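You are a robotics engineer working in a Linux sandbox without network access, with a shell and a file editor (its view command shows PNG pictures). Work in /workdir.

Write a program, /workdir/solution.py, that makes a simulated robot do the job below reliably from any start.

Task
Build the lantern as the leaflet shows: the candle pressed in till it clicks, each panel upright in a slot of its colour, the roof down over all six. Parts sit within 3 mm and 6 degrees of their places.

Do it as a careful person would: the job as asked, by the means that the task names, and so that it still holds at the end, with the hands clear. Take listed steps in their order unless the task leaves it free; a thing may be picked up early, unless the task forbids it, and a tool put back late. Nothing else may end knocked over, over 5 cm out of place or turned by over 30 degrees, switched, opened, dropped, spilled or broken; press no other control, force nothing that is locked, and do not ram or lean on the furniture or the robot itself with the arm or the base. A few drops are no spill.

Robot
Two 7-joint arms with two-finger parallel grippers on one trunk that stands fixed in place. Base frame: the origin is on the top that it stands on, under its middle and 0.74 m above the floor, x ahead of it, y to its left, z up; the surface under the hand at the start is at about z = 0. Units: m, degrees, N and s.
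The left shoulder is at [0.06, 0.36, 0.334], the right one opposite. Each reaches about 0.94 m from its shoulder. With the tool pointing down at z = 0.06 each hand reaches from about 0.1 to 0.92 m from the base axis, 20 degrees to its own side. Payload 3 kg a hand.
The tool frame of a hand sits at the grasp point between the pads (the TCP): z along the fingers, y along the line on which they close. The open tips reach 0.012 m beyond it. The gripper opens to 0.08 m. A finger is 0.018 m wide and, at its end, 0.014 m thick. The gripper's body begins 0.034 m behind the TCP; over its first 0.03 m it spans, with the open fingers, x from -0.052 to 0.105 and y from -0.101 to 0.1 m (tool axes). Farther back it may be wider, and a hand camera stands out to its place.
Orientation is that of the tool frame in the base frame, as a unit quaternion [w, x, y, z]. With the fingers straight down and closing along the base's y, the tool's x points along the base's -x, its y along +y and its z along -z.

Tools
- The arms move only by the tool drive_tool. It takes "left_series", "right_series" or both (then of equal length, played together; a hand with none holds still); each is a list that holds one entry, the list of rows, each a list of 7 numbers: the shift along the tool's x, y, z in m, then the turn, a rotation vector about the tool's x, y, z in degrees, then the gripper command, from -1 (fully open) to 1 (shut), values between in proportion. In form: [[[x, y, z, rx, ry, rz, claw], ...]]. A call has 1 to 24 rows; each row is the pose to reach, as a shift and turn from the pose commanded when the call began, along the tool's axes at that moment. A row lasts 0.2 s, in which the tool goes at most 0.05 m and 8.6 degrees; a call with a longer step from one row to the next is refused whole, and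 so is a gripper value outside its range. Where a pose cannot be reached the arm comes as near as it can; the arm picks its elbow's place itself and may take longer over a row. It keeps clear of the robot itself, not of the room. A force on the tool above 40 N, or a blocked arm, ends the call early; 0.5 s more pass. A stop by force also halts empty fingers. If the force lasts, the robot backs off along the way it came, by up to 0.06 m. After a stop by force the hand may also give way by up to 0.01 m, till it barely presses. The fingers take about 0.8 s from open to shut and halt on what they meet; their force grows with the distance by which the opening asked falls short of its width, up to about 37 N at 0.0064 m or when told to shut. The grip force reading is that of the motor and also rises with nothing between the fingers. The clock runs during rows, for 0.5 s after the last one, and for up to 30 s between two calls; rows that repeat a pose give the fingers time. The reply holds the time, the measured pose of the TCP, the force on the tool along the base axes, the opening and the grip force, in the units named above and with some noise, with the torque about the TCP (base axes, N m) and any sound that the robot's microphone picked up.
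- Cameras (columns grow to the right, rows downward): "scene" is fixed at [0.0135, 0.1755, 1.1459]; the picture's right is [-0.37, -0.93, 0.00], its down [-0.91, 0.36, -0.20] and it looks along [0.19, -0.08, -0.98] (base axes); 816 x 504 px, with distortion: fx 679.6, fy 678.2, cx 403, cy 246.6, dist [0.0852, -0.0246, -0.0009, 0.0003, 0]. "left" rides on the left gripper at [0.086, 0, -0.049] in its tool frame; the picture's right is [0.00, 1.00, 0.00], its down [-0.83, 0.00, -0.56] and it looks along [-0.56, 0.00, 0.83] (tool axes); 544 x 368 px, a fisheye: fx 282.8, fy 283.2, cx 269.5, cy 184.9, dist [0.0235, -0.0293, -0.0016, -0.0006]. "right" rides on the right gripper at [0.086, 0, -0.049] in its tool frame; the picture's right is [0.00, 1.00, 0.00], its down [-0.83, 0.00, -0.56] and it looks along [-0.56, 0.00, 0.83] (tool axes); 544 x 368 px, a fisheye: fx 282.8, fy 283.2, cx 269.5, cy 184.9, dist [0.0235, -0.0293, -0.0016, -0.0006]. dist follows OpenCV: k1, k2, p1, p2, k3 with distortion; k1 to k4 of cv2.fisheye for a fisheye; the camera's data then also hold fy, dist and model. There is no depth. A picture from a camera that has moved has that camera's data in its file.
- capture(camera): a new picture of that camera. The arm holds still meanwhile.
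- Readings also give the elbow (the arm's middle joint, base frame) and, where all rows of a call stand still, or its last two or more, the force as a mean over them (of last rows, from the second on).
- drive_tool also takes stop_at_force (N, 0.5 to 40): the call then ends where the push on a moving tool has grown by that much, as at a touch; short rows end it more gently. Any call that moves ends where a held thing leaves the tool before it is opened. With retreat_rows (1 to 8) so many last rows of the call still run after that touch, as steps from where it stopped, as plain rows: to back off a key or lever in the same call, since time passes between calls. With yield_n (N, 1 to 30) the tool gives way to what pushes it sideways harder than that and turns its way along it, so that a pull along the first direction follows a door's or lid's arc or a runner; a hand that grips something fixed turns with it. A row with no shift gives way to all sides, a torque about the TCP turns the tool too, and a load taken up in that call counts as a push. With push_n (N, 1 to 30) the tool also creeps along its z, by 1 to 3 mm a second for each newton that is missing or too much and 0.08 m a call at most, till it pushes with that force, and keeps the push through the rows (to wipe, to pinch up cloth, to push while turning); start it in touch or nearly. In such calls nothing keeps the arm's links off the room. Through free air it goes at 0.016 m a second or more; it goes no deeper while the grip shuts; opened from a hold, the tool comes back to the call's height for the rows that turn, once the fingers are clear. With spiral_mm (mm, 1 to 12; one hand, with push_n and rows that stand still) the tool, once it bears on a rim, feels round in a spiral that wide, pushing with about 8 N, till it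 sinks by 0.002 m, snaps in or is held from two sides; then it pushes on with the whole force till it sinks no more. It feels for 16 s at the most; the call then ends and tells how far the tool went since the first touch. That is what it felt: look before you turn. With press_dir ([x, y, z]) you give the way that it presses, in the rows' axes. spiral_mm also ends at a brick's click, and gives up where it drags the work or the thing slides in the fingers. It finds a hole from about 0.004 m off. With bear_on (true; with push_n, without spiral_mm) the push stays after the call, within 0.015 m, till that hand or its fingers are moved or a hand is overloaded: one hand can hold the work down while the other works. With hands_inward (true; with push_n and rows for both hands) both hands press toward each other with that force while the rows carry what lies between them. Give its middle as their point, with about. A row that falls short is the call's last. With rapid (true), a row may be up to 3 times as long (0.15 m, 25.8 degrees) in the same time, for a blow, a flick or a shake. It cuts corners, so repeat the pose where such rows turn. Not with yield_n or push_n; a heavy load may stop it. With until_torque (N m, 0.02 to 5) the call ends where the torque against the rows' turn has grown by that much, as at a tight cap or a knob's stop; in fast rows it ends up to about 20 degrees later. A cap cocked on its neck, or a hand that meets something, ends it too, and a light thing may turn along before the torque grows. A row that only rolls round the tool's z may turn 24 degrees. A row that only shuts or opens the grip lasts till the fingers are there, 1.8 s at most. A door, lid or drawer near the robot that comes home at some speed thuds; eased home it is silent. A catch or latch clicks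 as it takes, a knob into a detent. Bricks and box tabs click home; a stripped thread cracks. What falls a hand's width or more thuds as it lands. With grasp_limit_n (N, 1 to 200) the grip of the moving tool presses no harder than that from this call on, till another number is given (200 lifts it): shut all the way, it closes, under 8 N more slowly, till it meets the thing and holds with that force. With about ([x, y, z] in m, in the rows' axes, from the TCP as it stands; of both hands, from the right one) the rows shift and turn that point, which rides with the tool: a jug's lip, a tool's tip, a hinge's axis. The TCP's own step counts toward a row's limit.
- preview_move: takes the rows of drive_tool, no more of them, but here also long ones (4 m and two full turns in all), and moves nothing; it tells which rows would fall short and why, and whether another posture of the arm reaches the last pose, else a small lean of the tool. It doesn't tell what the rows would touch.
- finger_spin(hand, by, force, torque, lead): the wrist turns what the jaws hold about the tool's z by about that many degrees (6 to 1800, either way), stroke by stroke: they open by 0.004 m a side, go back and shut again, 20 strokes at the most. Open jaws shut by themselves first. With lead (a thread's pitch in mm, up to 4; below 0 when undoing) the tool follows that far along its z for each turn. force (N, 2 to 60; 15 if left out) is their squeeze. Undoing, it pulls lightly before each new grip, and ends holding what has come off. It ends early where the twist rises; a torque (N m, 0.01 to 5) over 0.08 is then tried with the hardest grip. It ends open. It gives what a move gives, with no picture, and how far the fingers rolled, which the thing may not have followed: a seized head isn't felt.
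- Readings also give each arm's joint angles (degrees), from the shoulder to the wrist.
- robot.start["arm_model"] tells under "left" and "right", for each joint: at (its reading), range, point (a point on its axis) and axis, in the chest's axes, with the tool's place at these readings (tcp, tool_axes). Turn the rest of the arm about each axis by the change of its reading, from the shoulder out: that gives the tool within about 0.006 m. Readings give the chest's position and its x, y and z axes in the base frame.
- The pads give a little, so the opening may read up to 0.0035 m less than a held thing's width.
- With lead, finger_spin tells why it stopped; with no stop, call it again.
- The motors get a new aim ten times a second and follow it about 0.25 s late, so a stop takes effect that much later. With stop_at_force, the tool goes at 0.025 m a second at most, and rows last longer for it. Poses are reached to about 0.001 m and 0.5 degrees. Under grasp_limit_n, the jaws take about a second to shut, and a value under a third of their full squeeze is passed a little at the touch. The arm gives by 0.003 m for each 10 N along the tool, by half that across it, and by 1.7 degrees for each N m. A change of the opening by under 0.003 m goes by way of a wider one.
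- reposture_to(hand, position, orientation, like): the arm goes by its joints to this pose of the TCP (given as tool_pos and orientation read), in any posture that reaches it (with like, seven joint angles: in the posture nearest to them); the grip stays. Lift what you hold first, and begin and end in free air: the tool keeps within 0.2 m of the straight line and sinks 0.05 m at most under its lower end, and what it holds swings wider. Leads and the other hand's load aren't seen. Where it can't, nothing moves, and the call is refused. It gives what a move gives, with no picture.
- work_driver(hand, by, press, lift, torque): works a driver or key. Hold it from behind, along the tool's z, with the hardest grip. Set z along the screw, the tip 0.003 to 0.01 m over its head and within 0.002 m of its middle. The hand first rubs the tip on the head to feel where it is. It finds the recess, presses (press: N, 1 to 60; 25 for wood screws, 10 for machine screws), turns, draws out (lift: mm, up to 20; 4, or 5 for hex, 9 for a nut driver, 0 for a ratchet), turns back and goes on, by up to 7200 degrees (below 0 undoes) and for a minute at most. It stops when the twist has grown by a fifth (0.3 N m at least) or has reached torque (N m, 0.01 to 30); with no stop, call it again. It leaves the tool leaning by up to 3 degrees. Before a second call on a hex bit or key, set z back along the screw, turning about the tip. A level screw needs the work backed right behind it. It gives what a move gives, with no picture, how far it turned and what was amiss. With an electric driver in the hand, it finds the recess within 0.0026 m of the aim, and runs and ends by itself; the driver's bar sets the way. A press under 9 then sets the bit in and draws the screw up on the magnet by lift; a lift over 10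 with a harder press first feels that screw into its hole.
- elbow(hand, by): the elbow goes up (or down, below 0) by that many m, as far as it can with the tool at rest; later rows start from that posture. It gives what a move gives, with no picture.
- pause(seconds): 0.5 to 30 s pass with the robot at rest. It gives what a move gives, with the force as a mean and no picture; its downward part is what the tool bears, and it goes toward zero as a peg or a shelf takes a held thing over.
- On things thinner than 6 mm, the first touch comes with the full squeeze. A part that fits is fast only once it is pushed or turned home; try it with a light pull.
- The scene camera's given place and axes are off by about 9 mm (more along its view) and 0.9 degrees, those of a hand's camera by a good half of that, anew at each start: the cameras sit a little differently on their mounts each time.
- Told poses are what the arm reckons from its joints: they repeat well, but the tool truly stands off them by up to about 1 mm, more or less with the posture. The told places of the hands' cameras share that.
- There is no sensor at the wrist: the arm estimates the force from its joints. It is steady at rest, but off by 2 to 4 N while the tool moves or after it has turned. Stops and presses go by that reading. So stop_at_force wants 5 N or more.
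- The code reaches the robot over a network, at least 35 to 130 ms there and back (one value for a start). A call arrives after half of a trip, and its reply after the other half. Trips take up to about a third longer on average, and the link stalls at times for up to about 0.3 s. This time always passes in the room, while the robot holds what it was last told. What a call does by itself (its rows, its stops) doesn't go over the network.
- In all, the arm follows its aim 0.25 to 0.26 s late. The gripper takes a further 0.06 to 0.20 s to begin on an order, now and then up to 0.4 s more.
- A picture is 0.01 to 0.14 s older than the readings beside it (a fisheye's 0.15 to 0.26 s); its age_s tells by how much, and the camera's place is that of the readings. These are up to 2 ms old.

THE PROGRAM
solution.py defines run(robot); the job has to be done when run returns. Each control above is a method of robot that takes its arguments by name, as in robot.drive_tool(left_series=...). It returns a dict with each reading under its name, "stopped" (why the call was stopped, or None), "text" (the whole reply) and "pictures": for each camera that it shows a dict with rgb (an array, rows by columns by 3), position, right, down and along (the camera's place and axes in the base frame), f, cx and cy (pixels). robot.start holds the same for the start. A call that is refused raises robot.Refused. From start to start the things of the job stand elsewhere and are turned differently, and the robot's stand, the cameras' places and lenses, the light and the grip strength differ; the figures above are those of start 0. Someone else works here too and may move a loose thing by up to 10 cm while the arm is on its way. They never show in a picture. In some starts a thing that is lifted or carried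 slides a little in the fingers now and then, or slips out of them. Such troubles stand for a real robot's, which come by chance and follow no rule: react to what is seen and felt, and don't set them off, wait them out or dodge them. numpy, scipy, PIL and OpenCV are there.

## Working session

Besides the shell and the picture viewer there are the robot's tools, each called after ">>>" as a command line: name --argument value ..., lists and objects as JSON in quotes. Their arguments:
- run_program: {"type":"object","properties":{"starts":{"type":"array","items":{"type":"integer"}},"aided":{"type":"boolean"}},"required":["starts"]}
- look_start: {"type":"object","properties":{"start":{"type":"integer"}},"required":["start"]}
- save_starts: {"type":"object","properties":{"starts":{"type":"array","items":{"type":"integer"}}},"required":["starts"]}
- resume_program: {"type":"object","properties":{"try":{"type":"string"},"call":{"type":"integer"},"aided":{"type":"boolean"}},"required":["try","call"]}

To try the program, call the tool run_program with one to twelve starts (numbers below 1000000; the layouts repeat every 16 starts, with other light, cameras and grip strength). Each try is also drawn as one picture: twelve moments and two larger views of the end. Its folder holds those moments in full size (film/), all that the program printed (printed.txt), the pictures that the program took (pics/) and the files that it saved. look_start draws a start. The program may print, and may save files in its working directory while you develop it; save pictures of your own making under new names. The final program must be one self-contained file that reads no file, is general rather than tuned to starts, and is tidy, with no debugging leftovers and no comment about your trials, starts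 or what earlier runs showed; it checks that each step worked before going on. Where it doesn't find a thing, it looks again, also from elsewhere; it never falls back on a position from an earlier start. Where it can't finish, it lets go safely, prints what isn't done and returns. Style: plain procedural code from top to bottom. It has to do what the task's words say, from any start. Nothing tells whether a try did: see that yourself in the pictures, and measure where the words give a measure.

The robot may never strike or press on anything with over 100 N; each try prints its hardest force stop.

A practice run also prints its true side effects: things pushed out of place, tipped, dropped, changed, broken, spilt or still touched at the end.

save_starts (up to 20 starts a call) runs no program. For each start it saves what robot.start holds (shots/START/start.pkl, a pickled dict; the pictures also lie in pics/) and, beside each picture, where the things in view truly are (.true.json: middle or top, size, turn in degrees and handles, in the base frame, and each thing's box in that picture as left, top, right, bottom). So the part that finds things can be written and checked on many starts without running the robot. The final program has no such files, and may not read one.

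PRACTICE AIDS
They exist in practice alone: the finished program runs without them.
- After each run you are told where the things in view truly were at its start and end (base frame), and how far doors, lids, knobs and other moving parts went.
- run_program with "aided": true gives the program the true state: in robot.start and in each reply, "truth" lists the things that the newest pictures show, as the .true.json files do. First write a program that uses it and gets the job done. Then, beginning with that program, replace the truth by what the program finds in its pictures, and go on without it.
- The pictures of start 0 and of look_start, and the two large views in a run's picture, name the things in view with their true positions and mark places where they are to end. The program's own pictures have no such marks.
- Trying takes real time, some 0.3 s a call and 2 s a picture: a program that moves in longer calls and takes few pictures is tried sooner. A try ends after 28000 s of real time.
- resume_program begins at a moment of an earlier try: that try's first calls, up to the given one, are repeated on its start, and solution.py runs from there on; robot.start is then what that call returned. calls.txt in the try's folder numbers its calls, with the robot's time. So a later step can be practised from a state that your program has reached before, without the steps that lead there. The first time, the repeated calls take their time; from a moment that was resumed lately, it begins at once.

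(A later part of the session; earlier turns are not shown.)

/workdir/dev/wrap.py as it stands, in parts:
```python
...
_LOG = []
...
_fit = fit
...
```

```bash
cd /workdir; cat src/g_rescue.py src/h_run.py; cat dev/mk.sh dev/wrap.py
```

```text
# ---------------------------------------------------------------- picking up what has fallen

def sideways_grips(side, out):
    """Grips on a panel's lower half from two opposite sides, with the camera towards its foot. They leave its top edge to the other hand."""
    return [turn('z', side + back) @ shift(out, 0, z) @ turn('y', 90) @ downward(180) for back in (0, 180) for z in (0.045, 0.03, 0.015)]


def rescue_way(tool):
    return [shift(z=CARRY_HEIGHT) @ tool, shift(z=0.015) @ tool @ shift(z=-0.035), tool @ shift(z=-0.02), tool]


def rescue_options(thing, pose, placing):
    """How a hand can take a part that lies at this pose, the easiest way first: the strain, the hand, the grip, the width and the opening."""
    kind, options = thing['kind'], []
    for hand in HANDS:
        families = [(grips_for(kind)[0], HANDLING[kind]['width'], HANDLING[kind]['opening'], placing[hand])]
        if kind in COLOURS:
            later = np.full(6, placing[OTHER[hand]].min() + 3)
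            families += [(sideways_grips(0, 0.013), 0.0035, 0.024, later), (sideways_grips(90, 0.0105), 0.054, 0.064, later)]
        for grips, width, opening, later in families:
            tips = grid((-0.01, 0.01), (-opening / 2 - 0.014, opening / 2 + 0.014), [0.012])
            usable = [k for k, grip in enumerate(grips) if (pose @ grip)[2, 2] < -0.5 and apply(pose @ grip, tips)[:, 2].min() > -0.0025]
            if usable:
                strain = postures(hand, [rescue_way(pose @ grips[k]) for k in usable], in_the_way_of(thing), opening)[0] + later[usable]
                options += [(cost, hand, grips[k], width, opening) for cost, k in zip(strain, usable) if np.isfinite(cost)]
    return sorted(options, key=lambda option: option[0])


def feel_down(robot, hand, goal):
    """Moves a hand slowly towards a goal till it touches something."""
    for _ in range(2):
        if distance(ARMS[hand]['pose'], goal) > 0.003:
            drive(robot, hand, goal, 0.004, stop_at_force=6)


def pick_up(robot, thing, hand, grip, width, opening):
    way = lambda: rescue_way(thing['pose'] @ grip)
    set_fingers(robot, hand, opening)
    reach(robot, hand, [way()], in_the_way_of(thing))
    glide(robot, hand, way()[1], rest=2, stop_at_force=15)
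    locate(look(robot, hand), thing)
    high, beside, near, at = way()
    glide(robot, hand, near, stop_at_force=10)
    feel_down(robot, hand, at @ shift(z=0.002))
    close_on(robot, hand, thing, grip @ shift(z=(inverse(at) @ ARMS[hand]['pose'])[2, 3]), width)
    glide(robot, hand, beside, 0.008, rest=0)
    glide(robot, hand, high, 0.02)


def hand_over(robot, giver):
    """Passes a panel that is held sideways to the other hand, which takes it by its top edge."""
    taker, thing = OTHER[giver], ARMS[giver]['load']
    handling, (grips, awkwardness) = HANDLING[thing['kind']], grips_for(thing['kind'])
    later = np.minimum(best_placing(taker, thing), 25 + awkwardness)
    ways = lambda tool: [[tool @ thing['in_hand'] @ grip @ shift(z=-back) for back in (0.07, 0.02, 0)] for grip in grips]
    set_fingers(robot, taker, handling['opening'])
    tools = [shift(0.36, 0.04 * SIDE[giver], 0.34) @ downward(-SIDE[giver] * yaw, -tilt) for yaw in range(30, 151, 30) for tilt in (20, 40, 60)]
    giving, joints = postures(giver, [[tool] for tool in tools], all_but(thing), ARMS[giver]['opening'], thing)
    taking = [(postures(taker, ways(tool), all_but(thing), handling['opening'], other_joints=posture)[0] + later).min()
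              for tool, posture in zip(tools, joints)]
    reach(robot, giver, [[tool] for tool in tools], all_but(thing), np.minimum(taking, 100))
    measure_load(look(robot, giver), giver)
    chosen = reach(robot, taker, ways(ARMS[giver]['pose']), all_but(thing), later)
    glide(robot, taker, ways(ARMS[giver]['pose'])[chosen][-1], 0.005, stop_at_force=8)
    close_on(robot, taker, thing, grips[chosen], handling['width'])
    let_go(robot, giver)
    glide(robot, giver, ARMS[giver]['pose'] @ shift(z=-0.06), 0.015)


def laid_flat(pose):
    """The pose that a panel takes when it sinks flat on the table."""
    x, y, _ = apply(pose, [0, 0, 0.0575])
    return shift(x, y, 0.00175) @ turn('ZYZ', (np.degrees(np.arctan2(pose[1, 2], pose[0, 2])), 90, 90)) @ shift(z=-0.0575)


def slides_freely(thing, offset):
    """Whether a lying panel can be drawn that far without running into anything, and then lies clear."""
    room = lambda pose: np.array([gap_between(dict(thing, pose=pose), other) for other in all_but(thing)])
    flat = laid_flat(thing['pose'])
    return (room(frame(offset) @ flat) > 0.004).all() and all(
        (room(frame(step) @ pose) > np.minimum(room(pose), 0.004) - 0.003).all()
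        for pose in (thing['pose'], flat) for step in np.linspace(0, offset, 7)[1:])


def draw_clear(robot, thing, placing):
    """Presses on a lying panel's middle and draws it to a place where it can be taken. Returns whether there was a way."""
    flat, middle, options = laid_flat(thing['pose']), apply(thing['pose'], middle_of(thing['kind'])), []
    tools = [frame(middle) @ downward(yaw, tilt) @ shift(z=-0.022) for tilt in (0, 20, -20) for yaw in range(0, 360, 30)]
    ways = lambda offset: [[shift(z=0.14) @ tool, tool, frame(offset / 2) @ tool, frame(offset) @ tool] for tool in tools]
    leaning = np.repeat([0, 2, 2], 12)
    for radius in (0.025, 0.05, 0.08, 0.11, 0.14, 0.18, 0.22):
        for offset in np.array(ring(radius, 0, 24)):
            if slides_freely(thing, offset):
                options += [(option[0] + 60 * radius, offset) for option in rescue_options(thing, frame(offset) @ flat, placing)[:1]]
        if len(options) > 6:
            break
    for _, offset in sorted(options, key=lambda option: option[0]):
        strains = {hand: (postures(hand, ways(offset), all_but(thing), 0)[0] + leaning).min() for hand in HANDS}
        hand = min(HANDS, key=strains.get)
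        print('PLAN draw', thing['kind'], offset.round(3), hand, round(strains[hand], 1))
        if np.isfinite(strains[hand]):
            set_fingers(robot, hand, 0)
            tool = tools[reach(robot, hand, ways(offset), all_but(thing), leaning)]
            glide(robot, hand, tool, stop_at_force=10)
            feel_down(robot, hand, shift(z=-0.02) @ tool)
            start = ARMS[hand]['pose']
            drive(robot, hand, frame(offset) @ start, 0.005, push_n=7, press_dir=(-start[2, :3]).tolist())
            drive(robot, hand, shift(z=0.15) @ ARMS[hand]['pose'], 0.03)
            thing['pose'] = frame(offset) @ flat
            return True
    return False


def best_placing(hand, thing):
    """Per grip, the least strain with which a hand brings a part to one of its open places."""
    return np.min([placing_strain(hand, kind, things('base')[0], seat, thing) for kind, seat in open_steps() if kind == thing['kind']], 0)


def rescue(robot, thing):
    """Picks up a fallen part. A panel that no hand can take where it lies is drawn clear first. Returns whether the part is held."""
    placing = {hand: best_placing(hand, thing) for hand in HANDS}
    if thing['kind'] in COLOURS:
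        placing = {hand: np.minimum(placing[hand], placing[OTHER[hand]].min() + 25) for hand in HANDS}
    for draws_left in (2, 1, 0):
        for option in rescue_options(thing, thing['pose'], placing)[:1]:
            print('PLAN pick', thing['kind'], round(option[0], 1), option[1], option[2][:3, 3].round(3), option[3])
            pick_up(robot, thing, *option[1:])
            return True
        if not (draws_left and thing['kind'] in COLOURS and abs(thing['pose'][2, 1]) > 0.6 and draw_clear(robot, thing, placing)):
            return False
        examine(robot, thing)
        if missing_kinds().count(thing['kind']):
            raise Trouble('%s is lost from sight' % name_of(thing['kind']))


# ---------------------------------------------------------------- the job

def fetch(robot, kind, seat):
    """Takes the part for a step: of two panels the one that leaves the easier work for the opposite slot. Returns whether it could."""
    parts = [part for part in loose(kind) if not part['fallen']]
    plans = [plan(part, seat) for part in parts]
    later = [plan(part, turn('z', 180) @ seat)[0] for part in parts[::-1]] if len(parts) == 2 else [0]
    for now, _, part in sorted(zip(plans, later, parts), key=lambda option: min(option[0][0], 200) + min(option[1], 100)):
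        print('PLAN', kind, part['pose'][:2, 3].round(3), now[1], round(now[0], 1))
        if np.isfinite(now[0]):
            take(robot, now[1], part, now[2])
            return True
    return False


def holding():
    return [hand for hand in HANDS if ARMS[hand]['load']]


def deliver(robot, seat=None):
    """Builds in the part that is held, at the given seat or any open one. A panel that needs another grip is stood in a holder."""
    if held_sideways(ARMS[holding()[0]]['load']):
        hand_over(robot, holding()[0])
    hand = holding()[0]
    kind = ARMS[hand]['load']['kind']
    seats = [seat] if seat is not None else [seat for step, seat in open_steps() if step == kind]
    if not (place(robot, hand, things('base')[0], seats) or kind in COLOURS and stand_in_holder(robot, hand, seats)):
        raise Trouble('the %s hand cannot bring %s to its place' % (hand, name_of(kind)))


def do_one(robot, steps):
    """Does one of the steps, that of a fallen part first."""
    for part in loose(*[kind for kind, _ in steps]):
        if part['fallen'] and rescue(robot, part):
            return deliver(robot)
    for kind, seat in steps:
        if fetch(robot, kind, seat):
            return deliver(robot, seat)
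    raise Trouble('neither hand can get %s' % name_of(steps[0][0]))


def build(robot):
    """Does the leaflet's steps that are still open. A panel that cannot be had yet waits for the others."""
    if holding():
        deliver(robot)
    if open_steps()[:1] and open_steps()[0][0] == 'candle':
        do_one(robot, open_steps()[:1])
    for host in things('base', 'holder'):
        make_room(robot, host)
    for _ in range(2 * len(STEPS)):
        if open_steps():
            do_one(robot, [(kind, seat) for kind, seat in open_steps() if kind in COLOURS] or open_steps())


def inspect(robot):
    """Looks at the finished lantern from two sides and checks that the roof is down and straight."""
    base, roof = things('base')[0], things('roof')[0]
    hand = min(HANDS, key=lambda hand: distance(ARMS[hand]['pose'], base['pose']))
    views = look_around(robot, hand, apply(base['pose'], [0, 0, 0.08]), [(0.27, (-15, 0)), (0.27, (-15, 0))])
    move_thing(base, fit(views, base['shape'], base['pose'], occluders(base))[0])
    pose, shares = fit(views, roof['shape'], roof['pose'], occluders(roof), FREE)
    print('PLACED roof', (inverse(roof['pose']) @ pose)[:3, 3].round(4), round(angle(pose, roof['pose']), 1), shares.round(2))
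    if shares.max() < 0.4 or distance(pose, roof['pose']) > 0.003 or angle(pose, roof['pose']) > 4:
        roof.update(pose=pose, seat=None)
        raise Trouble('the roof does not sit right')


def put_down(robot, hand):
    """Lets go of a part that cannot be built in: into a holder if it is a panel, else low over a free spot of the table."""
    arm, thing = ARMS[hand], ARMS[hand]['load']
    try:
        if thing['kind'] in COLOURS and not held_sideways(thing) and stand_in_holder(robot, hand, SLOTS):
            return
        low = -apply(downward(0) @ thing['in_hand'], corners_of(thing['shape']))[:, 2].min()
        spots = [spot for spot in grid(np.arange(0.15, 0.45, 0.05), np.arange(-0.5, 0.5, 0.05), [0.01])
                 if all(gap_to(other, spot) > 0.09 for other in all_but(thing))]
        if spots:
            reach(robot, hand, [[shift(x, y, low + z) @ downward(0) for z in (CARRY_HEIGHT, 0.02)] for x, y, _ in spots], all_but(thing))
    except Trouble as trouble:
        print(trouble)
    if arm['load']:
        feel_down(robot, hand, shift(z=-apply(thing['pose'], corners_of(thing['shape']))[:, 2].min()) @ arm['pose'])
        let_go(robot, hand)


def rise(robot):
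    for hand, arm in ARMS.items():
        if arm['pose'][2, 3] < 0.25:
            drive(robot, hand, shift(z=0.3 - arm['pose'][2, 3]) @ arm['pose'], 0.04)


def work(robot):
    """Builds and checks the lantern. After any trouble it looks the table over again and goes on from what it finds."""
    for attempt in range(8):
        try:
            rise(robot)
            survey(robot, attempt)
            build(robot)
            if not open_steps():
                inspect(robot)
                return
        except Trouble as trouble:
            print(trouble)


def run(robot):
    THINGS.clear()
    HOMES.clear()
    for hand in HANDS:
        ARMS[hand] = dict(model=load_model(hand, robot.start), claw=-1.0, load=None, shunned=[])
        MOUNT[hand] = np.zeros(6)
    take_readings(robot.start)
    work(robot)
    try:
        for hand in holding():
            rise(robot)
            put_down(robot, hand)
        rise(robot)
    except Trouble as trouble:
        print(trouble)
    if open_steps():
        print('Not done: %s.' % ', '.join(name_of(kind) for kind, _ in open_steps()))
#!/bin/bash
# usage: mk.sh [final | limit seconds [extra file]]
cat /workdir/src/[a-z]_*.py > /workdir/solution.py
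if [ "$1" != final ]; then [ -n "$2" ] && cat $2 >> /workdir/solution.py; echo "_LIMIT = ${1:-900}" >> /workdir/solution.py; cat /workdir/dev/wrap.py >> /workdir/solution.py; fi
python -m py_compile /workdir/solution.py && wc -l /workdir/solution.py


# ======== development wrapper: logging and a wall-clock guard
import time as _time, pickle as _pickle
_LOG = []
_T0 = [0, 0]
class _Spy:
    def __init__(self, robot):
        self._r = robot; self.start = robot.start; self.Refused = robot.Refused
    def __getattr__(self, name):
        f = getattr(self._r, name)
        def call(**k):
            if _time.time() - _T0[0] > _LIMIT or _T0[1] > 900:
                raise SystemExit('guard')
            _T0[1] += 1
            try:
                r = f(**k)
            except self._r.Refused as e:
                _LOG.append(dict(n=_T0[1], name=name, args=k, refused=str(e))); _T0[1] -= 0
                raise
            odd = [l for l in r['text'].split('\n') if not l.startswith(('left_', 'right_', 'chest', 'clock', 'left joints allow', 'right joints allow', 'taken'))]
            e = dict(n=_T0[1], name=name, args=k, reply={a: b for a, b in r.items() if a != 'pictures'}, odd=odd, wall=_time.time() - _T0[0])
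            if name == 'capture':
                e.update(arms={h: dict(a, load=a['load'] and dict(kind=a['load']['kind'], in_hand=a['load']['in_hand'], width=a['load']['width'])) for h, a in ARMS.items()},
                         mount=dict(MOUNT), things=[dict(kind=t['kind'], pose=t['pose'], seat=t['seat'], fallen=t['fallen'], corners=t['hull']['corners']) for t in THINGS],
                         jpg=cv2.imencode('.png', r['pictures'][k['camera']]['rgb'])[1], pic={a: b for a, b in r['pictures'][k['camera']].items() if a != 'rgb'})
            _LOG.append(e)
            return r
        return call
_fit = fit
def fit(views, shape, pose, *a, **k):
    out = _fit(views, shape, pose, *a, **k)
    _LOG.append(dict(n=_T0[1], name='fit', kind=[n for n, s in SHAPES.items() if s[0] is shape[0]], before=pose, pose=out[0], shares=out[1], held=len(a) > 2))
    return out
_print = print
def print(*a):
    _LOG.append(dict(n=_T0[1], name='print', text=' '.join(map(str, a))))
    if not str(a[0]).startswith(('PLA', '.')): _print('[%d]' % _T0[1], str(' '.join(map(str, a)))[:200])
_run = run
def run(robot):
    _T0[:] = _time.time(), 0; _LOG.clear()
    try:
        _run(_Spy(robot))
    except SystemExit:
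        _print('GUARD')
    finally:
        _pickle.dump(dict(log=_LOG, start={a: b for a, b in robot.start.items() if a != 'pictures'}), open('log.pkl', 'wb'))
        _print('calls', _T0[1], 'wall %.0f' % (_time.time() - _T0[0]), 'began', _time.strftime('%H:%M:%S', _time.gmtime(_T0[0])), 'built', sum(t['seat'] is not None for t in THINGS))
```

```bash
cd /workdir/dev; cat an.py; python - <<'E'
import re
s=open('wrap.py').read()
s=s.replace("""_fit = fit
def fit(views, shape, pose, *a, **k):
    out = _fit(views, shape, pose, *a, **k)
    _LOG.append(""","""_fit = fit
_QUIET = [False]
_locate = locate
def locate(view, thing, with_panels=False):
    before, start = thing['pose'], len(_LOG)
    try:
        _locate(view, thing, with_panels)
    finally:
        fits = _LOG[start:]
        best = max(fits, key=lambda e: e['shares'][0] + 0.04 * (e is fits[0]))
        _LOG[start:] = [dict(best, before=before, first=best is fits[0])]
def fit(views, shape, pose, *a, **k):
    out = _fit(views, shape, pose, *a, **k)
    _LOG.append(""")
open('wrap.py','w').write(s)
E
./mk.sh 3000
```

```text
# anomalies in runs: python an.py glob
from lg import *
from scipy.spatial.transform import Rotation as R
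for d in sorted(glob.glob(f'/workdir/runs/{sys.argv[1]}*/log.pkl')):
    r=d.split('/')[-2]; L=load(r); out=[]; held=[]
    for e in L:
        if e['name']=='fit' and len(e['shares'])==1 and e['kind']:
            dd=np.linalg.inv(e['before'])@e['pose']; mid=np.array([0,0,.1 if e['kind'][0] in('pink','green','orange') else 0,1]); m=((dd@mid)-mid)[:3]*1e3
            if np.linalg.norm(m)>4.5 or e['shares'][0]<0.42: out.append(f"{e['n']}:{e['kind'][0]} {m[:2].round(0)} {e['shares'][0]:.2f}")
        if e['name']=='print':
            t=e['text']
            if t.startswith('.held'): held.append(t.split()[1][0]); 
            elif t.startswith('PLAN') and t.split()[1] in('candle','roof','pink','green','orange'): held.append(' ')
            elif not t.startswith('PLACED'): out.append(f"{e['n']}>>{t[:70]}")
    print(r,''.join(held)); print('    ',' | '.join(out))
1533 /workdir/solution.py
```

>>> run_program --starts '[106,107,108,109,110,111]'

```text
start 106: the program ran to its end; ended at 477 s after 251 calls; force stops 0; side effects: none; picture: runs/024_start106/film.png
truly, at the start (base frame, m): lantern base middle [0.274, -0.122, 0.012], turned -128.0 degrees; pink panel middle [0.296, 0.201, 0.064], turned -73.0 degrees; orange panel middle [0.247, 0.366, 0.064], turned -73.0 degrees; green panel middle [0.383, 0.346, 0.064], turned -90.0 degrees; pink panel middle [0.383, 0.26, 0.064], turned -90.0 degrees; orange panel middle [0.383, 0.174, 0.064], turned -90.0 degrees; green panel middle [0.272, 0.284, 0.064], turned -73.0 degrees; lantern roof middle [0.221, -0.428, 0.034], turned 57.0 degrees; battery candle middle [0.416, -0.458, 0.02], turned -111.0 degrees; leaflet middle [0.546, 0.005, 0.133], turned -90.0 degrees; panel holder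 middle [0.383, 0.26, 0.012], turned -90.0 degrees; candle carton middle [0.64, 0.435, 0.035], turned -84.0 degrees; panel holder middle [0.272, 0.284, 0.012], turned -73.0 degrees; lantern kit carton middle [0.63, -0.495, 0.075], turned -94.0 degrees
truly, at the end (base frame, m): lantern base middle [0.274, -0.122, 0.012], turned -129.0 degrees; pink panel middle [0.314, -0.155, 0.064], turned -130.0 degrees; orange panel middle [0.323, -0.103, 0.064], turned 110.0 degrees; green panel middle [0.265, -0.174, 0.064], turned 171.0 degrees; pink panel middle [0.233, -0.089, 0.064], turned -130.0 degrees; orange panel middle [0.224, -0.14, 0.064], turned -69.0 degrees; green panel middle [0.282, -0.07, 0.064], turned 170.0 degrees; lantern roof middle [0.274, -0.123, 0.147], turned -9.0 degrees; leaflet middle [0.546, 0.005, 0.133], turned -90.0 degrees; saffron box middle [0.2, -0.995, 0.01], turned -82.0 degrees; cardamom box middle [0.32, -1.015, 0.01], turned -96.0 degrees; gift card carton middle [0.64, -0.845, 0.055], turned -86.0 degrees
[233] there is no free way for the right arm
calls 251 wall 393 began 13:06:25 built 8

start 107: the program ran to its end; ended at 486 s after 256 calls; force stops 0; side effects: none; picture: runs/024_start107/film.png
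truly, at the start (base frame, m): lantern base middle [0.35, -0.149, 0.012], turned 59.0 degrees; pink panel middle [0.257, 0.079, 0.064], turned -107.0 degrees; orange panel middle [0.308, 0.243, 0.064], turned -107.0 degrees; green panel middle [0.4, 0.293, 0.064], turned -92.0 degrees; pink panel middle [0.396, 0.207, 0.064], turned -92.0 degrees; orange panel middle [0.393, 0.121, 0.064], turned -92.0 degrees; green panel middle [0.283, 0.161, 0.064], turned -107.0 degrees; lantern roof middle [0.245, -0.355, 0.034], turned -175.0 degrees; battery candle middle [0.127, -0.077, 0.02], turned -146.0 degrees; candle carton middle [0.64, 0.385, 0.035], turned -84.0 degrees; panel holder middle [0.396, 0.207, 0.012], turned -92.0 degrees; leaflet middle [0.578, -0.078, 0.133], turned -94.0 degrees; panel holder middle [0.283, 0.161, 0.012], turned -107.0 degrees; lantern kit carton middle [0.63, -0.545, 0.075], turned -94.0 degrees
truly, at the end (base frame, m): lantern base middle [0.351, -0.149, 0.012], turned 59.0 degrees; pink panel middle [0.395, -0.176, 0.064], turned -121.0 degrees; orange panel middle [0.396, -0.124, 0.064], turned -61.0 degrees; green panel middle [0.35, -0.201, 0.064], turned 179.0 degrees; pink panel middle [0.305, -0.122, 0.064], turned -121.0 degrees; orange panel middle [0.305, -0.175, 0.064], turned -61.0 degrees; green panel middle [0.351, -0.096, 0.064], turned 179.0 degrees; lantern roof middle [0.349, -0.149, 0.147], turned 119.0 degrees; leaflet middle [0.578, -0.078, 0.133], turned -94.0 degrees; panel holder middle [0.282, 0.161, 0.012], turned -107.0 degrees; saffron box middle [0.2, -1.045, 0.01], turned -82.0 degrees; cardamom box middle [0.32, -1.065, 0.01], turned -96.0 degrees; panel holder middle [0.397, 0.207, 0.012],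 turned -93.0 degrees; gift card carton middle [0.64, -0.895, 0.055], turned -86.0 degrees
[26] the base did not look as expected
calls 256 wall 394 began 13:06:49 built 8

start 108: the program ran to its end; ended at 415 s after 226 calls; force stops 0; side effects: none; picture: runs/024_start108/film.png
truly, at the start (base frame, m): lantern base middle [0.279, -0.161, 0.012], turned 168.0 degrees; pink panel middle [0.21, -0.018, 0.064], turned -70.0 degrees; orange panel middle [0.153, 0.144, 0.064], turned -70.0 degrees; green panel middle [0.402, 0.206, 0.064], turned -99.0 degrees; pink panel middle [0.388, 0.121, 0.064], turned -99.0 degrees; orange panel middle [0.374, 0.036, 0.064], turned -99.0 degrees; green panel middle [0.182, 0.063, 0.064], turned -70.0 degrees; lantern roof middle [0.254, -0.474, 0.034], turned 166.0 degrees; battery candle middle [0.376, -0.333, 0.02], turned -84.0 degrees; leaflet middle [0.598, -0.211, 0.133], turned -87.0 degrees; candle carton middle [0.64, 0.335, 0.035], turned -84.0 degrees; panel holder middle [0.388, 0.121, 0.012], turned -99.0 degrees; lantern kit carton middle [0.63, -0.595, 0.075], turned -94.0 degrees
truly, at the end (base frame, m): lantern base middle [0.278, -0.161, 0.012], turned 168.0 degrees; pink panel middle [0.267, -0.212, 0.064], turned -12.0 degrees; orange panel middle [0.317, -0.197, 0.064], turned -132.0 degrees; green panel middle [0.329, -0.145, 0.064], turned -72.0 degrees; pink panel middle [0.29, -0.11, 0.064], turned 168.0 degrees; orange panel middle [0.239, -0.126, 0.064], turned -132.0 degrees; green panel middle [0.229, -0.177, 0.064], turned -72.0 degrees; lantern roof middle [0.28, -0.161, 0.147], turned -132.0 degrees; battery candle middle [0.278, -0.161, 0.026], turned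 -76.0 degrees; panel holder middle [0.18, 0.062, 0.012], turned -69.0 degrees; panel holder middle [0.388, 0.121, 0.012], turned -98.0 degrees; leaflet middle [0.598, -0.211, 0.133], turned -87.0 degrees
calls 226 wall 351 began 13:06:28 built 8

start 109: the program ran to its end; ended at 455 s after 251 calls; force stops 0; side effects: none; picture: runs/024_start109/film.png
truly, at the start (base frame, m): lantern base middle [0.349, -0.195, 0.012], turned 97.0 degrees; pink panel middle [0.272, 0.057, 0.064], turned -89.0 degrees; orange panel middle [0.27, 0.229, 0.064], turned -89.0 degrees; green panel middle [0.39, 0.157, 0.064], turned -77.0 degrees; pink panel middle [0.409, 0.073, 0.064], turned -77.0 degrees; orange panel middle [0.428, -0.011, 0.064], turned -77.0 degrees; green panel middle [0.271, 0.143, 0.064], turned -89.0 degrees; lantern roof middle [0.217, -0.394, 0.034], turned -93.0 degrees; battery candle middle [0.172, -0.025, 0.02], turned 55.0 degrees; leaflet middle [0.604, -0.217, 0.133], turned -91.0 degrees; candle carton middle [0.64, 0.335, 0.035], turned -84.0 degrees; panel holder middle [0.409, 0.073, 0.012], turned -77.0 degrees; panel holder middle [0.271, 0.143, 0.012], turned -89.0 degrees; lantern kit carton middle [0.63, -0.595, 0.075], turned -94.0 degrees
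truly, at the end (base frame, m): lantern base middle [0.349, -0.195, 0.012], turned 97.0 degrees; pink panel middle [0.401, -0.19, 0.064], turned -84.0 degrees; orange panel middle [0.369, -0.147, 0.064], turned 156.0 degrees; green panel middle [0.318, -0.153, 0.064], turned -143.0 degrees; pink panel middle [0.296, -0.201, 0.064], turned -83.0 degrees; orange panel middle [0.328, -0.244, 0.064], turned -23.0 degrees; green panel middle [0.38, -0.238, 0.064], turned -143.0 degrees; lantern roof middle [0.349, -0.197, 0.147], turned -143.0 degrees; leaflet middle [0.604, -0.217, 0.133], turned -91.0 degrees; panel holder middle [0.407, 0.073, 0.012], turned -77.0 degrees; panel holder middle [0.269, 0.143, 0.012], turned -89.0 degrees; saffron box middle [0.2, -1.095, 0.01], turned -82.0 degrees; cardamom box middle [0.32, -1.115, 0.01], turned -96.0 degrees; lantern kit carton middle [0.63, -0.595, 0.075], turned -94.0 degrees; gift card carton middle [0.64, -0.945, 0.055], turned -86.0 degrees
[27] the base did not look as expected
calls 251 wall 378 began 13:06:47 built 8

start 110: the program ran to its end; ended at 639 s after 366 calls; force stops 1, the hardest at 40 N; side effects: none; picture: runs/024_start110/film.png
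truly, at the start (base frame, m): lantern base middle [0.221, -0.119, 0.012], turned -53.0 degrees; pink panel middle [0.243, 0.074, 0.064], turned -79.0 degrees; orange panel middle [0.211, 0.243, 0.064], turned -79.0 degrees; green panel middle [0.418, 0.155, 0.064], turned -79.0 degrees; pink panel middle [0.434, 0.071, 0.064], turned -79.0 degrees; orange panel middle [0.45, -0.014, 0.064], turned -79.0 degrees; green panel middle [0.227, 0.159, 0.064], turned -79.0 degrees; lantern roof middle [0.359, -0.457, 0.034], turned -137.0 degrees; battery candle middle [0.206, -0.256, 0.02], turned 173.0 degrees; leaflet middle [0.599, -0.165, 0.133], turned -90.0 degrees; candle carton middle [0.64, 0.335, 0.035], turned -84.0 degrees; panel holder middle [0.434, 0.071, 0.012], turned -79.0 degrees; lantern kit carton middle [0.63, -0.595, 0.075], turned -94.0 degrees; panel holder middle [0.227, 0.159, 0.012], turned -79.0 degrees
truly, at the end (base frame, m): lantern base middle [0.221, -0.118, 0.012], turned -52.0 degrees; pink panel middle [0.243, 0.074, 0.064], turned -79.0 degrees; orange panel middle [0.213, -0.066, 0.064], turned 8.0 degrees; green panel middle [0.419, 0.155, 0.064], turned -79.0 degrees; pink panel middle [0.259, -0.12, 0.027], turned -26.0 degrees; orange panel middle [0.45, -0.014, 0.064], turned -79.0 degrees; green panel middle [0.227, 0.159, 0.064], turned -79.0 degrees; lantern roof middle [0.359, -0.457, 0.034], turned -137.0 degrees; battery candle middle [0.221, -0.118, 0.026], turned -180.0 degrees; panel holder middle [0.434, 0.071, 0.012], turned -79.0 degrees; panel holder middle [0.227, 0.159, 0.012], turned -79.0 degrees; leaflet middle [0.599, -0.165, 0.133], turned -90.0 degrees; saffron box middle [0.2, -1.095, 0.01], turned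 -82.0 degrees; cardamom box middle [0.32, -1.115, 0.01], turned -96.0 degrees; lantern kit carton middle [0.63, -0.595, 0.075], turned -94.0 degrees; gift card carton middle [0.64, -0.945, 0.055], turned -86.0 degrees
[110] the left hand did not get through
[156] the left hand did not get through
[182] the left hand did not get through
[206] the left hand did not get through
[231] the left hand did not get through
[254] the left hand did not get through
[287] the left hand did not get through
[366] the pink panel slipped out of the fingers
[366] Not done: the pink panel, the green panel, the orange panel, the pink panel, the green panel, the roof.
calls 366 wall 602 began 13:06:29 built 2

start 111: the program ran to its end; ended at 475 s after 248 calls; force stops 0; side effects: none; picture: runs/024_start111/film.png
truly, at the start (base frame, m): lantern base middle [0.29, -0.243, 0.012], turned -166.0 degrees; pink panel middle [0.157, -0.073, 0.064], turned -77.0 degrees; orange panel middle [0.117, 0.094, 0.064], turned -77.0 degrees; green panel middle [0.268, 0.185, 0.064], turned -71.0 degrees; pink panel middle [0.296, 0.104, 0.064], turned -71.0 degrees; orange panel middle [0.324, 0.023, 0.064], turned -71.0 degrees; green panel middle [0.137, 0.01, 0.064], turned -77.0 degrees; lantern roof middle [0.221, -0.515, 0.034], turned 33.0 degrees; battery candle middle [0.132, -0.223, 0.02], turned 129.0 degrees; leaflet middle [0.554, -0.218, 0.133], turned -89.0 degrees; lantern kit carton middle [0.58, -0.645, 0.075], turned -94.0 degrees; panel holder middle [0.296, 0.104, 0.012], turned -71.0 degrees; candle carton middle [0.59, 0.285, 0.035], turned -84.0 degrees
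truly, at the end (base frame, m): lantern base middle [0.317, -0.244, 0.012], turned -166.0 degrees; pink panel middle [0.304, -0.194, 0.064], turned 14.0 degrees; orange panel middle [0.367, -0.259, 0.064], turned 74.0 degrees; green panel middle [0.355, -0.208, 0.064], turned -46.0 degrees; pink panel middle [0.33, -0.296, 0.064], turned -166.0 degrees; orange panel middle [0.267, -0.23, 0.064], turned -106.0 degrees; green panel middle [0.279, -0.281, 0.064], turned -46.0 degrees; lantern roof middle [0.317, -0.246, 0.147], turned 74.0 degrees; battery candle middle [0.317, -0.244, 0.026], turned 143.0 degrees; leaflet middle [0.554, -0.218, 0.133], turned -89.0 degrees; panel holder middle [0.138, 0.011, 0.012], turned -76.0 degrees; panel holder middle [0.296, 0.104, 0.012], turned -70.0 degrees
calls 248 wall 429 began 13:06:29 built 8
```

```bash
cd /workdir/dev; python an.py 024; python lg.py 024_start110 85 160
```

```text
024_start106  c o p g o p g r
     61>>PLAN drag holder [ 0.3  0.2 20. ] [0.029 0.009] -12 5.0 | 233>>there is no free way for the right arm
024_start107  c o p g o p g r
     26>>the base did not look as expected
024_start108  c o p g o p g r
     
024_start109  c o p g o p g r
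     27>>the base did not look as expected | 238:roof [ 8. -3.] 0.44
024_start110  c o ppppppppppppppppppp
     110>>the left hand did not get through | 156>>the left hand did not get through | 182>>the left hand did not get through | 206>>the left hand did not get through | 231>>the left hand did not get through | 254>>the left hand did not get through | 276:pink [ 0. -1.] 0.21 | 284:pink [-0. -0.] 0.26 | 287>>the left hand did not get through | 366>>the pink panel slipped out of the fingers | 366>>Not done: the pink panel, the green panel, the orange panel, the pink 
024_start111  c o p g o p g r
     61>>PLAN drag base [ 0.2  0.2 20.   0.2  0.2  0.2] [0.025 0.   ] 0 3.9
85 capture right
85    fit ['base'] [ 221.1 -118.7   -0. ] 126.9 d [ 0.1 -0.1  0. ] [0. 0. 0.] [0.73]
86 drive r [0.216, -0.0661, 0.1075] F [-0.4, -0.2, 0.2] op 0.0154 t 174.9  stops so far: 1, the hardest at 40 N
87 drive r [0.2146, -0.0676, 0.1378] F [-0.1, 0.6, -1.1] op 0.0154 t 176.1  stops so far: 1, the hardest at 40 N
88 drive r [0.2109, -0.0382, 0.1536] F [-0.5, 0.8, -0.6] op 0.0154 t 177.3  stops so far: 1, the hardest at 40 N
89 capture right
89    fit ['orange'] [217.3 -69.1   6. ] -171.9 d [-2.1  2.5  0. ] [-0.2  0.   1.2] [0.6]
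90 drive r [0.2124, -0.039, 0.1704] F [0.6, -1.0, -0.9] op 0.0154 t 178.2  stops so far: 1, the hardest at 40 N
90    >> PLAN pink [0.433 0.07 ] left 0.8
91 drive l [0.2916, 0.7817, 0.2579] F [-2.1, -3.2, 2.6] op 0.0236 t 181.2  stops so far: 1, the hardest at 40 N
92 repos r [0.4776, -0.3584, 0.2652] F [-3.2, -0.5, 0.4] op 0.0154 t 183.3  stops so far: 1, the hardest at 40 N
93 repos r [0.2301, -0.7781, 0.2917] F [0.3, 0.8, 0.9] op 0.0154 t 185.9  stops so far: 1, the hardest at 40 N
94 repos l [0.5254, 0.4456, 0.3579] F [-1.3, -1.5, 0.3] op 0.0236 t 188.9  stops so far: 1, the hardest at 40 N
95 repos l [0.4064, 0.065, 0.2956] F [-0.5, -0.7, 0.6] op 0.0236 t 191.3  stops so far: 1, the hardest at 40 N
96 repos l [0.4067, 0.0647, 0.2459] F [-1.6, -1.4, 1.0] op 0.0236 t 192.3  stops so far: 1, the hardest at 40 N
97 drive l [0.4065, 0.0659, 0.1522] F [1.3, -0.1, -1.5] op 0.0236 t 197.0  stops so far: 1, the hardest at 40 N
98 capture left
98    fit ['pink'] [434.3  69.2   6. ] 100.0 d [-0.8 -0.9  0. ] [-0.4 -0.   0. ] [0.74]
99 drive l [0.4348, 0.0694, 0.137] F [-0.9, 0.5, 1.0] op 0.0236 t 199.4  stops so far: 1, the hardest at 40 N
100 drive l [0.4348, 0.0692, 0.1069] F [-0.1, -1.0, -0.3] op 0.0236 t 201.6  stops so far: 1, the hardest at 40 N
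101 drive l [0.4347, 0.0692, 0.107] F [-0.2, -1.2, -0.3] op 0.0034 t 202.8  stops so far: 1, the hardest at 40 N
102 drive l [0.4345, 0.0693, 0.1366] F [1.0, -0.7, -0.8] op 0.0034 t 204.0  stops so far: 1, the hardest at 40 N
103 drive l [0.4065, 0.0644, 0.2465] F [1.0, -0.3, -0.4] op 0.0032 t 205.7  stops so far: 1, the hardest at 40 N
104 repos r [0.2912, -0.7821, 0.2575] F [-1.3, 1.4, 1.0] op 0.0154 t 208.7  stops so far: 1, the hardest at 40 N
105 repos l [0.285, -0.0706, 0.2458] F [0.8, -0.9, -0.1] op 0.0032 t 210.7  stops so far: 1, the hardest at 40 N
106 drive l [0.2859, -0.0706, 0.1521] F [-0.4, 0.2, 0.6] op 0.0032 t 215.5  stops so far: 1, the hardest at 40 N
107 capture left
107    fit ['pink'] [286.4 -70.4  51.1] 127.1 d [-0.  -0.4  0. ] [0.1 0.  0. ] [0.75]
107    >> .held pink [ 0.0052 -0.0004 -0.0022] 2.9561157175482755 0.9999999999999998
107    fit ['base'] [ 220.7 -119.4   -0. ] 127.0 d [-0.3  0.8  0. ] [0.  0.  0.1] [0.73]
108 drive l [0.2617, -0.0886, 0.1397] F [1.0, 0.0, -0.6] op 0.0032 t 217.9  stops so far: 1, the hardest at 40 N
109 drive l [0.2619, -0.0876, 0.1352] F [-0.6, 1.4, 2.6] op 0.0032 t 219.1 stopped in row 2 (left hand): the force on the tool changed by as much as was asked; the commanded pose now lies on the row's line, as far along as the tool got stops so far: 1, the hardest at 40 N | stopped in row 2 (left hand): the force on the tool changed by as much as was asked; the commanded pose now lies on the row's line, as far along as the tool got
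110 drive l [0.2619, -0.088, 0.1352] F [0.1, 0.1, -0.2] op 0.0032 t 220.2 stopped in row 2 (left hand): the force on the tool changed by as much as was asked; the commanded pose now lies on the row's line, as far along as the tool got stops so far: 1, the hardest at 40 N | stopped in row 2 (left hand): the force on the tool changed by as much as was asked; the commanded pose now lies on the row's line, as far along as the tool got
110    >> the left hand did not get through
111 drive l [0.2617, -0.088, 0.2999] F [0.2, -0.5, -2.4] op 0.0032 t 222.0  stops so far: 1, the hardest at 40 N
112 repos l [0.2997, -0.0395, 0.41] F [1.2, -3.0, -0.5] op 0.0032 t 223.7  stops so far: 1, the hardest at 40 N
113 capture left
114 repos l [0.3797, 0.2202, 0.4099] F [1.1, -1.8, 0.4] op 0.0032 t 225.6  stops so far: 1, the hardest at 40 N
115 capture left
116 repos l [0.3601, 0.5404, 0.41] F [-0.8, -1.5, -0.8] op 0.0032 t 228.0  stops so far: 1, the hardest at 40 N
117 capture left
118 drive r [0.2912, -0.782, 0.2575] F [-0.5, 1.7, 1.9] op 0.08 t 229.7  stops so far: 1, the hardest at 40 N
119 repos r [0.3473, -0.6608, 0.3757] F [-0.4, 2.3, 0.7] op 0.08 t 232.1  stops so far: 1, the hardest at 40 N
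120 repos r [0.3593, -0.5399, 0.3593] F [1.0, 0.6, -0.2] op 0.08 t 234.5  stops so far: 1, the hardest at 40 N
121 capture right
122 repos r [0.38, -0.2198, 0.3604] F [-0.8, 0.3, 0.0] op 0.08 t 236.8  stops so far: 1, the hardest at 40 N
123 capture right
124 repos r [0.2996, 0.0401, 0.3599] F [-2.3, -1.0, -0.5] op 0.08 t 238.9  stops so far: 1, the hardest at 40 N
125 capture right
125    fit ['base'] [ 220.9 -118.4   -0. ] 126.7 d [-0.8 -0.5 -0. ] [-0.  -0.   0.7] [0.52 0.77 0.65 0.79 0.64 0.79]
125    fit ['roof'] [ 358.6 -456.7   -0. ] 42.8 d [-4.2 -2.6 -0. ] [-0.  -0.   0.8] [0.99 1.   0.   1.   0.99 0.93]
125    fit ['holder'] [227.8 158.8   0. ] 100.7 d [3.2 1.6 0. ] [ 0.  -0.  -1.3] [0.13 0.54 0.57 0.47 0.61 0.58]
125    fit ['holder'] [434.6  70.4   0. ] 100.4 d [ 4.1 -1.5  0. ] [-0.   0.  -1.6] [0.42 0.55 0.59 0.28 0.38 0.48]
125    fit ['green'] [417.8 154.3   6. ] 100.0 d [-1.3  2.5  0. ] [1.1 0.  1. ] [0.47 0.76 0.37 0.   0.56 0.84]
125    fit ['green'] [226.9 158.3   6. ] 100.2 d [ 0.2 -0.9 -0. ] [0.6 0.1 1.2] [0.26 0.75 0.53 0.   0.26 0.48]
125    fit ['pink'] [243.5  74.6   6. ] 99.0 d [-1.7 -1.3  0. ] [-0.2 -0.1  0. ] [0.49 0.72 0.46 0.   0.4  0.93]
125    fit ['orange'] [450.1 -14.8   6. ] 100.5 d [-0.5  2.   0. ] [ 0.3 -0.   1.5] [0.67 0.66 0.29 0.66 0.91 0.97]
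126 repos r [0.3899, -0.139, 0.4481] F [-0.9, -0.8, -0.3] op 0.08 t 245.3  stops so far: 1, the hardest at 40 N
127 repos r [0.4899, -0.4779, 0.3882] F [0.1, 2.5, 0.2] op 0.08 t 247.6  stops so far: 1, the hardest at 40 N
128 repos r [0.2926, -0.7807, 0.2581] F [-0.2, 4.3, 0.9] op 0.08 t 250.3  stops so far: 1, the hardest at 40 N
129 repos l [0.4686, 0.2355, 0.3234] F [1.7, 1.2, -0.9] op 0.0032 t 253.0  stops so far: 1, the hardest at 40 N
130 repos l [0.2852, -0.0701, 0.2484] F [1.5, 0.4, -2.0] op 0.0032 t 255.5  stops so far: 1, the hardest at 40 N
131 drive l [0.2857, -0.0703, 0.1542] F [0.4, 0.1, -0.2] op 0.0032 t 260.3  stops so far: 1, the hardest at 40 N
132 capture left
132    fit ['pink'] [285.6 -70.3  50.8] -53.3 d [-0.   0.4 -0. ] [ 0.2 -0.  -0. ] [0.78]
132    >> .held pink [ 0.0002  0.0004 -0.0014] 0.24235696057481532 0.9995248998204864
132    fit ['base'] [ 221.2 -118.9   -0. ] 126.8 d [-0.6  0.  -0. ] [-0.   0.   0.2] [0.7]
133 drive l [0.2642, -0.0874, 0.1411] F [-1.5, 1.7, 0.6] op 0.0032 t 262.7  stops so far: 1, the hardest at 40 N
134 drive l [0.2641, -0.0879, 0.1347] F [1.2, -1.0, 6.2] op 0.0032 t 264.1  stops so far: 1, the hardest at 40 N
135 drive l [0.264, -0.0885, 0.1342] F [-0.5, -0.8, -1.6] op 0.0032 t 265.3 stopped in row 3 (left hand): the force on the tool changed by as much as was asked; the commanded pose now lies on the row's line, as far along as the tool got stops so far: 1, the hardest at 40 N | stopped in row 3 (left hand): the force on the tool changed by as much as was asked; the commanded pose now lies on the row's line, as far along as the tool got
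136 drive l [0.2639, -0.0872, 0.1341] F [0.6, 0.1, 1.5] op 0.0032 t 266.4 stopped in row 3 (left hand): the force on the tool changed by as much as was asked; the commanded pose now lies on the row's line, as far along as the tool got stops so far: 1, the hardest at 40 N | stopped in row 3 (left hand): the force on the tool changed by as much as was asked; the commanded pose now lies on the row's line, as far along as the tool got
137 drive l [0.2639, -0.0869, 0.1408] F [-0.8, -0.9, -0.1] op 0.0032 t 267.2  stops so far: 1, the hardest at 40 N
138 drive l [0.2854, -0.0707, 0.155] F [1.3, 0.3, 0.1] op 0.0032 t 269.4  stops so far: 1, the hardest at 40 N
139 capture left
139    fit ['pink'] [284.1 -70.9  50.2] -53.3 d [ 0.  -0.3  0. ] [-0.  0.  0.] [0.75]
139    >> .held pink [-0.0029 -0.0002  0.001 ] 1.6255138730484724 0.9999999999999998
139    fit ['base'] [ 221.5 -118.7   -0. ] 127.0 d [-0.  -0.3 -0. ] [-0.   0.   0.2] [0.66]
140 drive l [0.264, -0.0868, 0.14] F [-0.5, 0.7, 0.7] op 0.0032 t 271.8  stops so far: 1, the hardest at 40 N
141 drive l [0.2646, -0.0885, 0.1343] F [0.0, 0.4, 8.2] op 0.0032 t 273.1  stops so far: 1, the hardest at 40 N
142 drive l [0.2645, -0.0885, 0.1335] F [1.2, -0.2, 0.0] op 0.0032 t 274.5 stopped in row 4 (left hand): the force on the tool changed by as much as was asked; the commanded pose now lies on the row's line, as far along as the tool got stops so far: 1, the hardest at 40 N | stopped in row 4 (left hand): the force on the tool changed by as much as was asked; the commanded pose now lies on the row's line, as far along as the tool got
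143 drive l [0.2646, -0.0881, 0.133] F [-1.0, -0.3, -0.9] op 0.0032 t 275.7 stopped in row 3 (left hand): the force on the tool changed by as much as was asked; the commanded pose now lies on the row's line, as far along as the tool got stops so far: 1, the hardest at 40 N | stopped in row 3 (left hand): the force on the tool changed by as much as was asked; the commanded pose now lies on the row's line, as far along as the tool got
144 drive l [0.2646, -0.0877, 0.1402] F [-1.5, 2.1, -0.9] op 0.0032 t 276.5  stops so far: 1, the hardest at 40 N
145 drive l [0.2858, -0.0703, 0.1548] F [0.2, -2.0, -0.7] op 0.0032 t 278.8  stops so far: 1, the hardest at 40 N
146 capture left
146    fit ['pink'] [285.2 -70.4  51. ] -52.9 d [-0.   0.2 -0. ] [ 0.1  0.  -0. ] [0.71]
146    >> .held pink [-0.0048  0.0002  0.0017] 2.687423660741925 0.9999999999999998
146    fit ['base'] [ 221.7 -118.4   -0. ] 127.2 d [ 0.1 -0.3 -0. ] [-0.   0.   0.1] [0.69]
147 drive l [0.2632, -0.0866, 0.1377] F [0.8, 1.7, 0.4] op 0.0032 t 281.2  stops so far: 1, the hardest at 40 N
148 drive l [0.2649, -0.0879, 0.1337] F [-1.5, -1.3, 8.6] op 0.0032 t 282.5  stops so far: 1, the hardest at 40 N
149 drive l [0.265, -0.0878, 0.133] F [0.5, -0.7, -0.4] op 0.0032 t 283.8 stopped in row 3 (left hand): the force on the tool changed by as much as was asked; the commanded pose now lies on the row's line, as far along as the tool got stops so far: 1, the hardest at 40 N | stopped in row 3 (left hand): the force on the tool changed by as much as was asked; the commanded pose now lies on the row's line, as far along as the tool got
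150 drive l [0.265, -0.0869, 0.1331] F [-0.7, -0.7, 0.5] op 0.0032 t 284.9 stopped in row 3 (left hand): the force on the tool changed by as much as was asked; the commanded pose now lies on the row's line, as far along as the tool got stops so far: 1, the hardest at 40 N | stopped in row 3 (left hand): the force on the tool changed by as much as was asked; the commanded pose now lies on the row's line, as far along as the tool got
151 drive l [0.2642, -0.0872, 0.1379] F [0.7, 0.2, -1.0] op 0.0032 t 285.8  stops so far: 1, the hardest at 40 N
152 drive l [0.2864, -0.0695, 0.1527] F [0.0, -0.2, 0.7] op 0.0032 t 288.0  stops so far: 1, the hardest at 40 N
153 capture left
153    fit ['pink'] [285.5 -69.5  50.5] -52.7 d [ 0.  -0.2  0. ] [-0. -0. -0.] [0.68]
153    >> .held pink [-0.0036 -0.0002  0.002 ] 1.9876387750458007 0.9999999999999998
153    fit ['base'] [ 221.7 -118.    -0. ] 127.5 d [ 0.4 -0.3 -0. ] [-0.   0.   0.4] [0.67]
154 drive l [0.2636, -0.0861, 0.1368] F [1.6, 1.1, -1.1] op 0.0032 t 290.4  stops so far: 1, the hardest at 40 N
155 drive l [0.2638, -0.0862, 0.1337] F [-2.4, 0.6, 2.8] op 0.0032 t 291.6 stopped in row 2 (left hand): the force on the tool changed by as much as was asked; the commanded pose now lies on the row's line, as far along as the tool got stops so far: 1, the hardest at 40 N | stopped in row 2 (left hand): the force on the tool changed by as much as was asked; the commanded pose now lies on the row's line, as far along as the tool got
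156 drive l [0.2639, -0.0868, 0.1334] F [1.5, -1.0, 0.5] op 0.0032 t 292.7 stopped in row 2 (left hand): the force on the tool changed by as much as was asked; the commanded pose now lies on the row's line, as far along as the tool got stops so far: 1, the hardest at 40 N | stopped in row 2 (left hand): the force on the tool changed by as much as was asked; the commanded pose now lies on the row's line, as far along as the tool got
156    >> the left hand did not get through
157 drive l [0.2639, -0.0873, 0.3006] F [0.9, -0.6, -0.3] op 0.0032 t 294.5  stops so far: 1, the hardest at 40 N
158 repos l [0.2704, -0.0079, 0.3581] F [1.5, -1.6, -0.2] op 0.0032 t 297.9  stops so far: 1, the hardest at 40 N
159 repos l [0.2497, 0.07, 0.4096] F [-0.6, -2.3, -0.9] op 0.003 t 301.3  stops so far: 1, the hardest at 40 N
160 capture left
```

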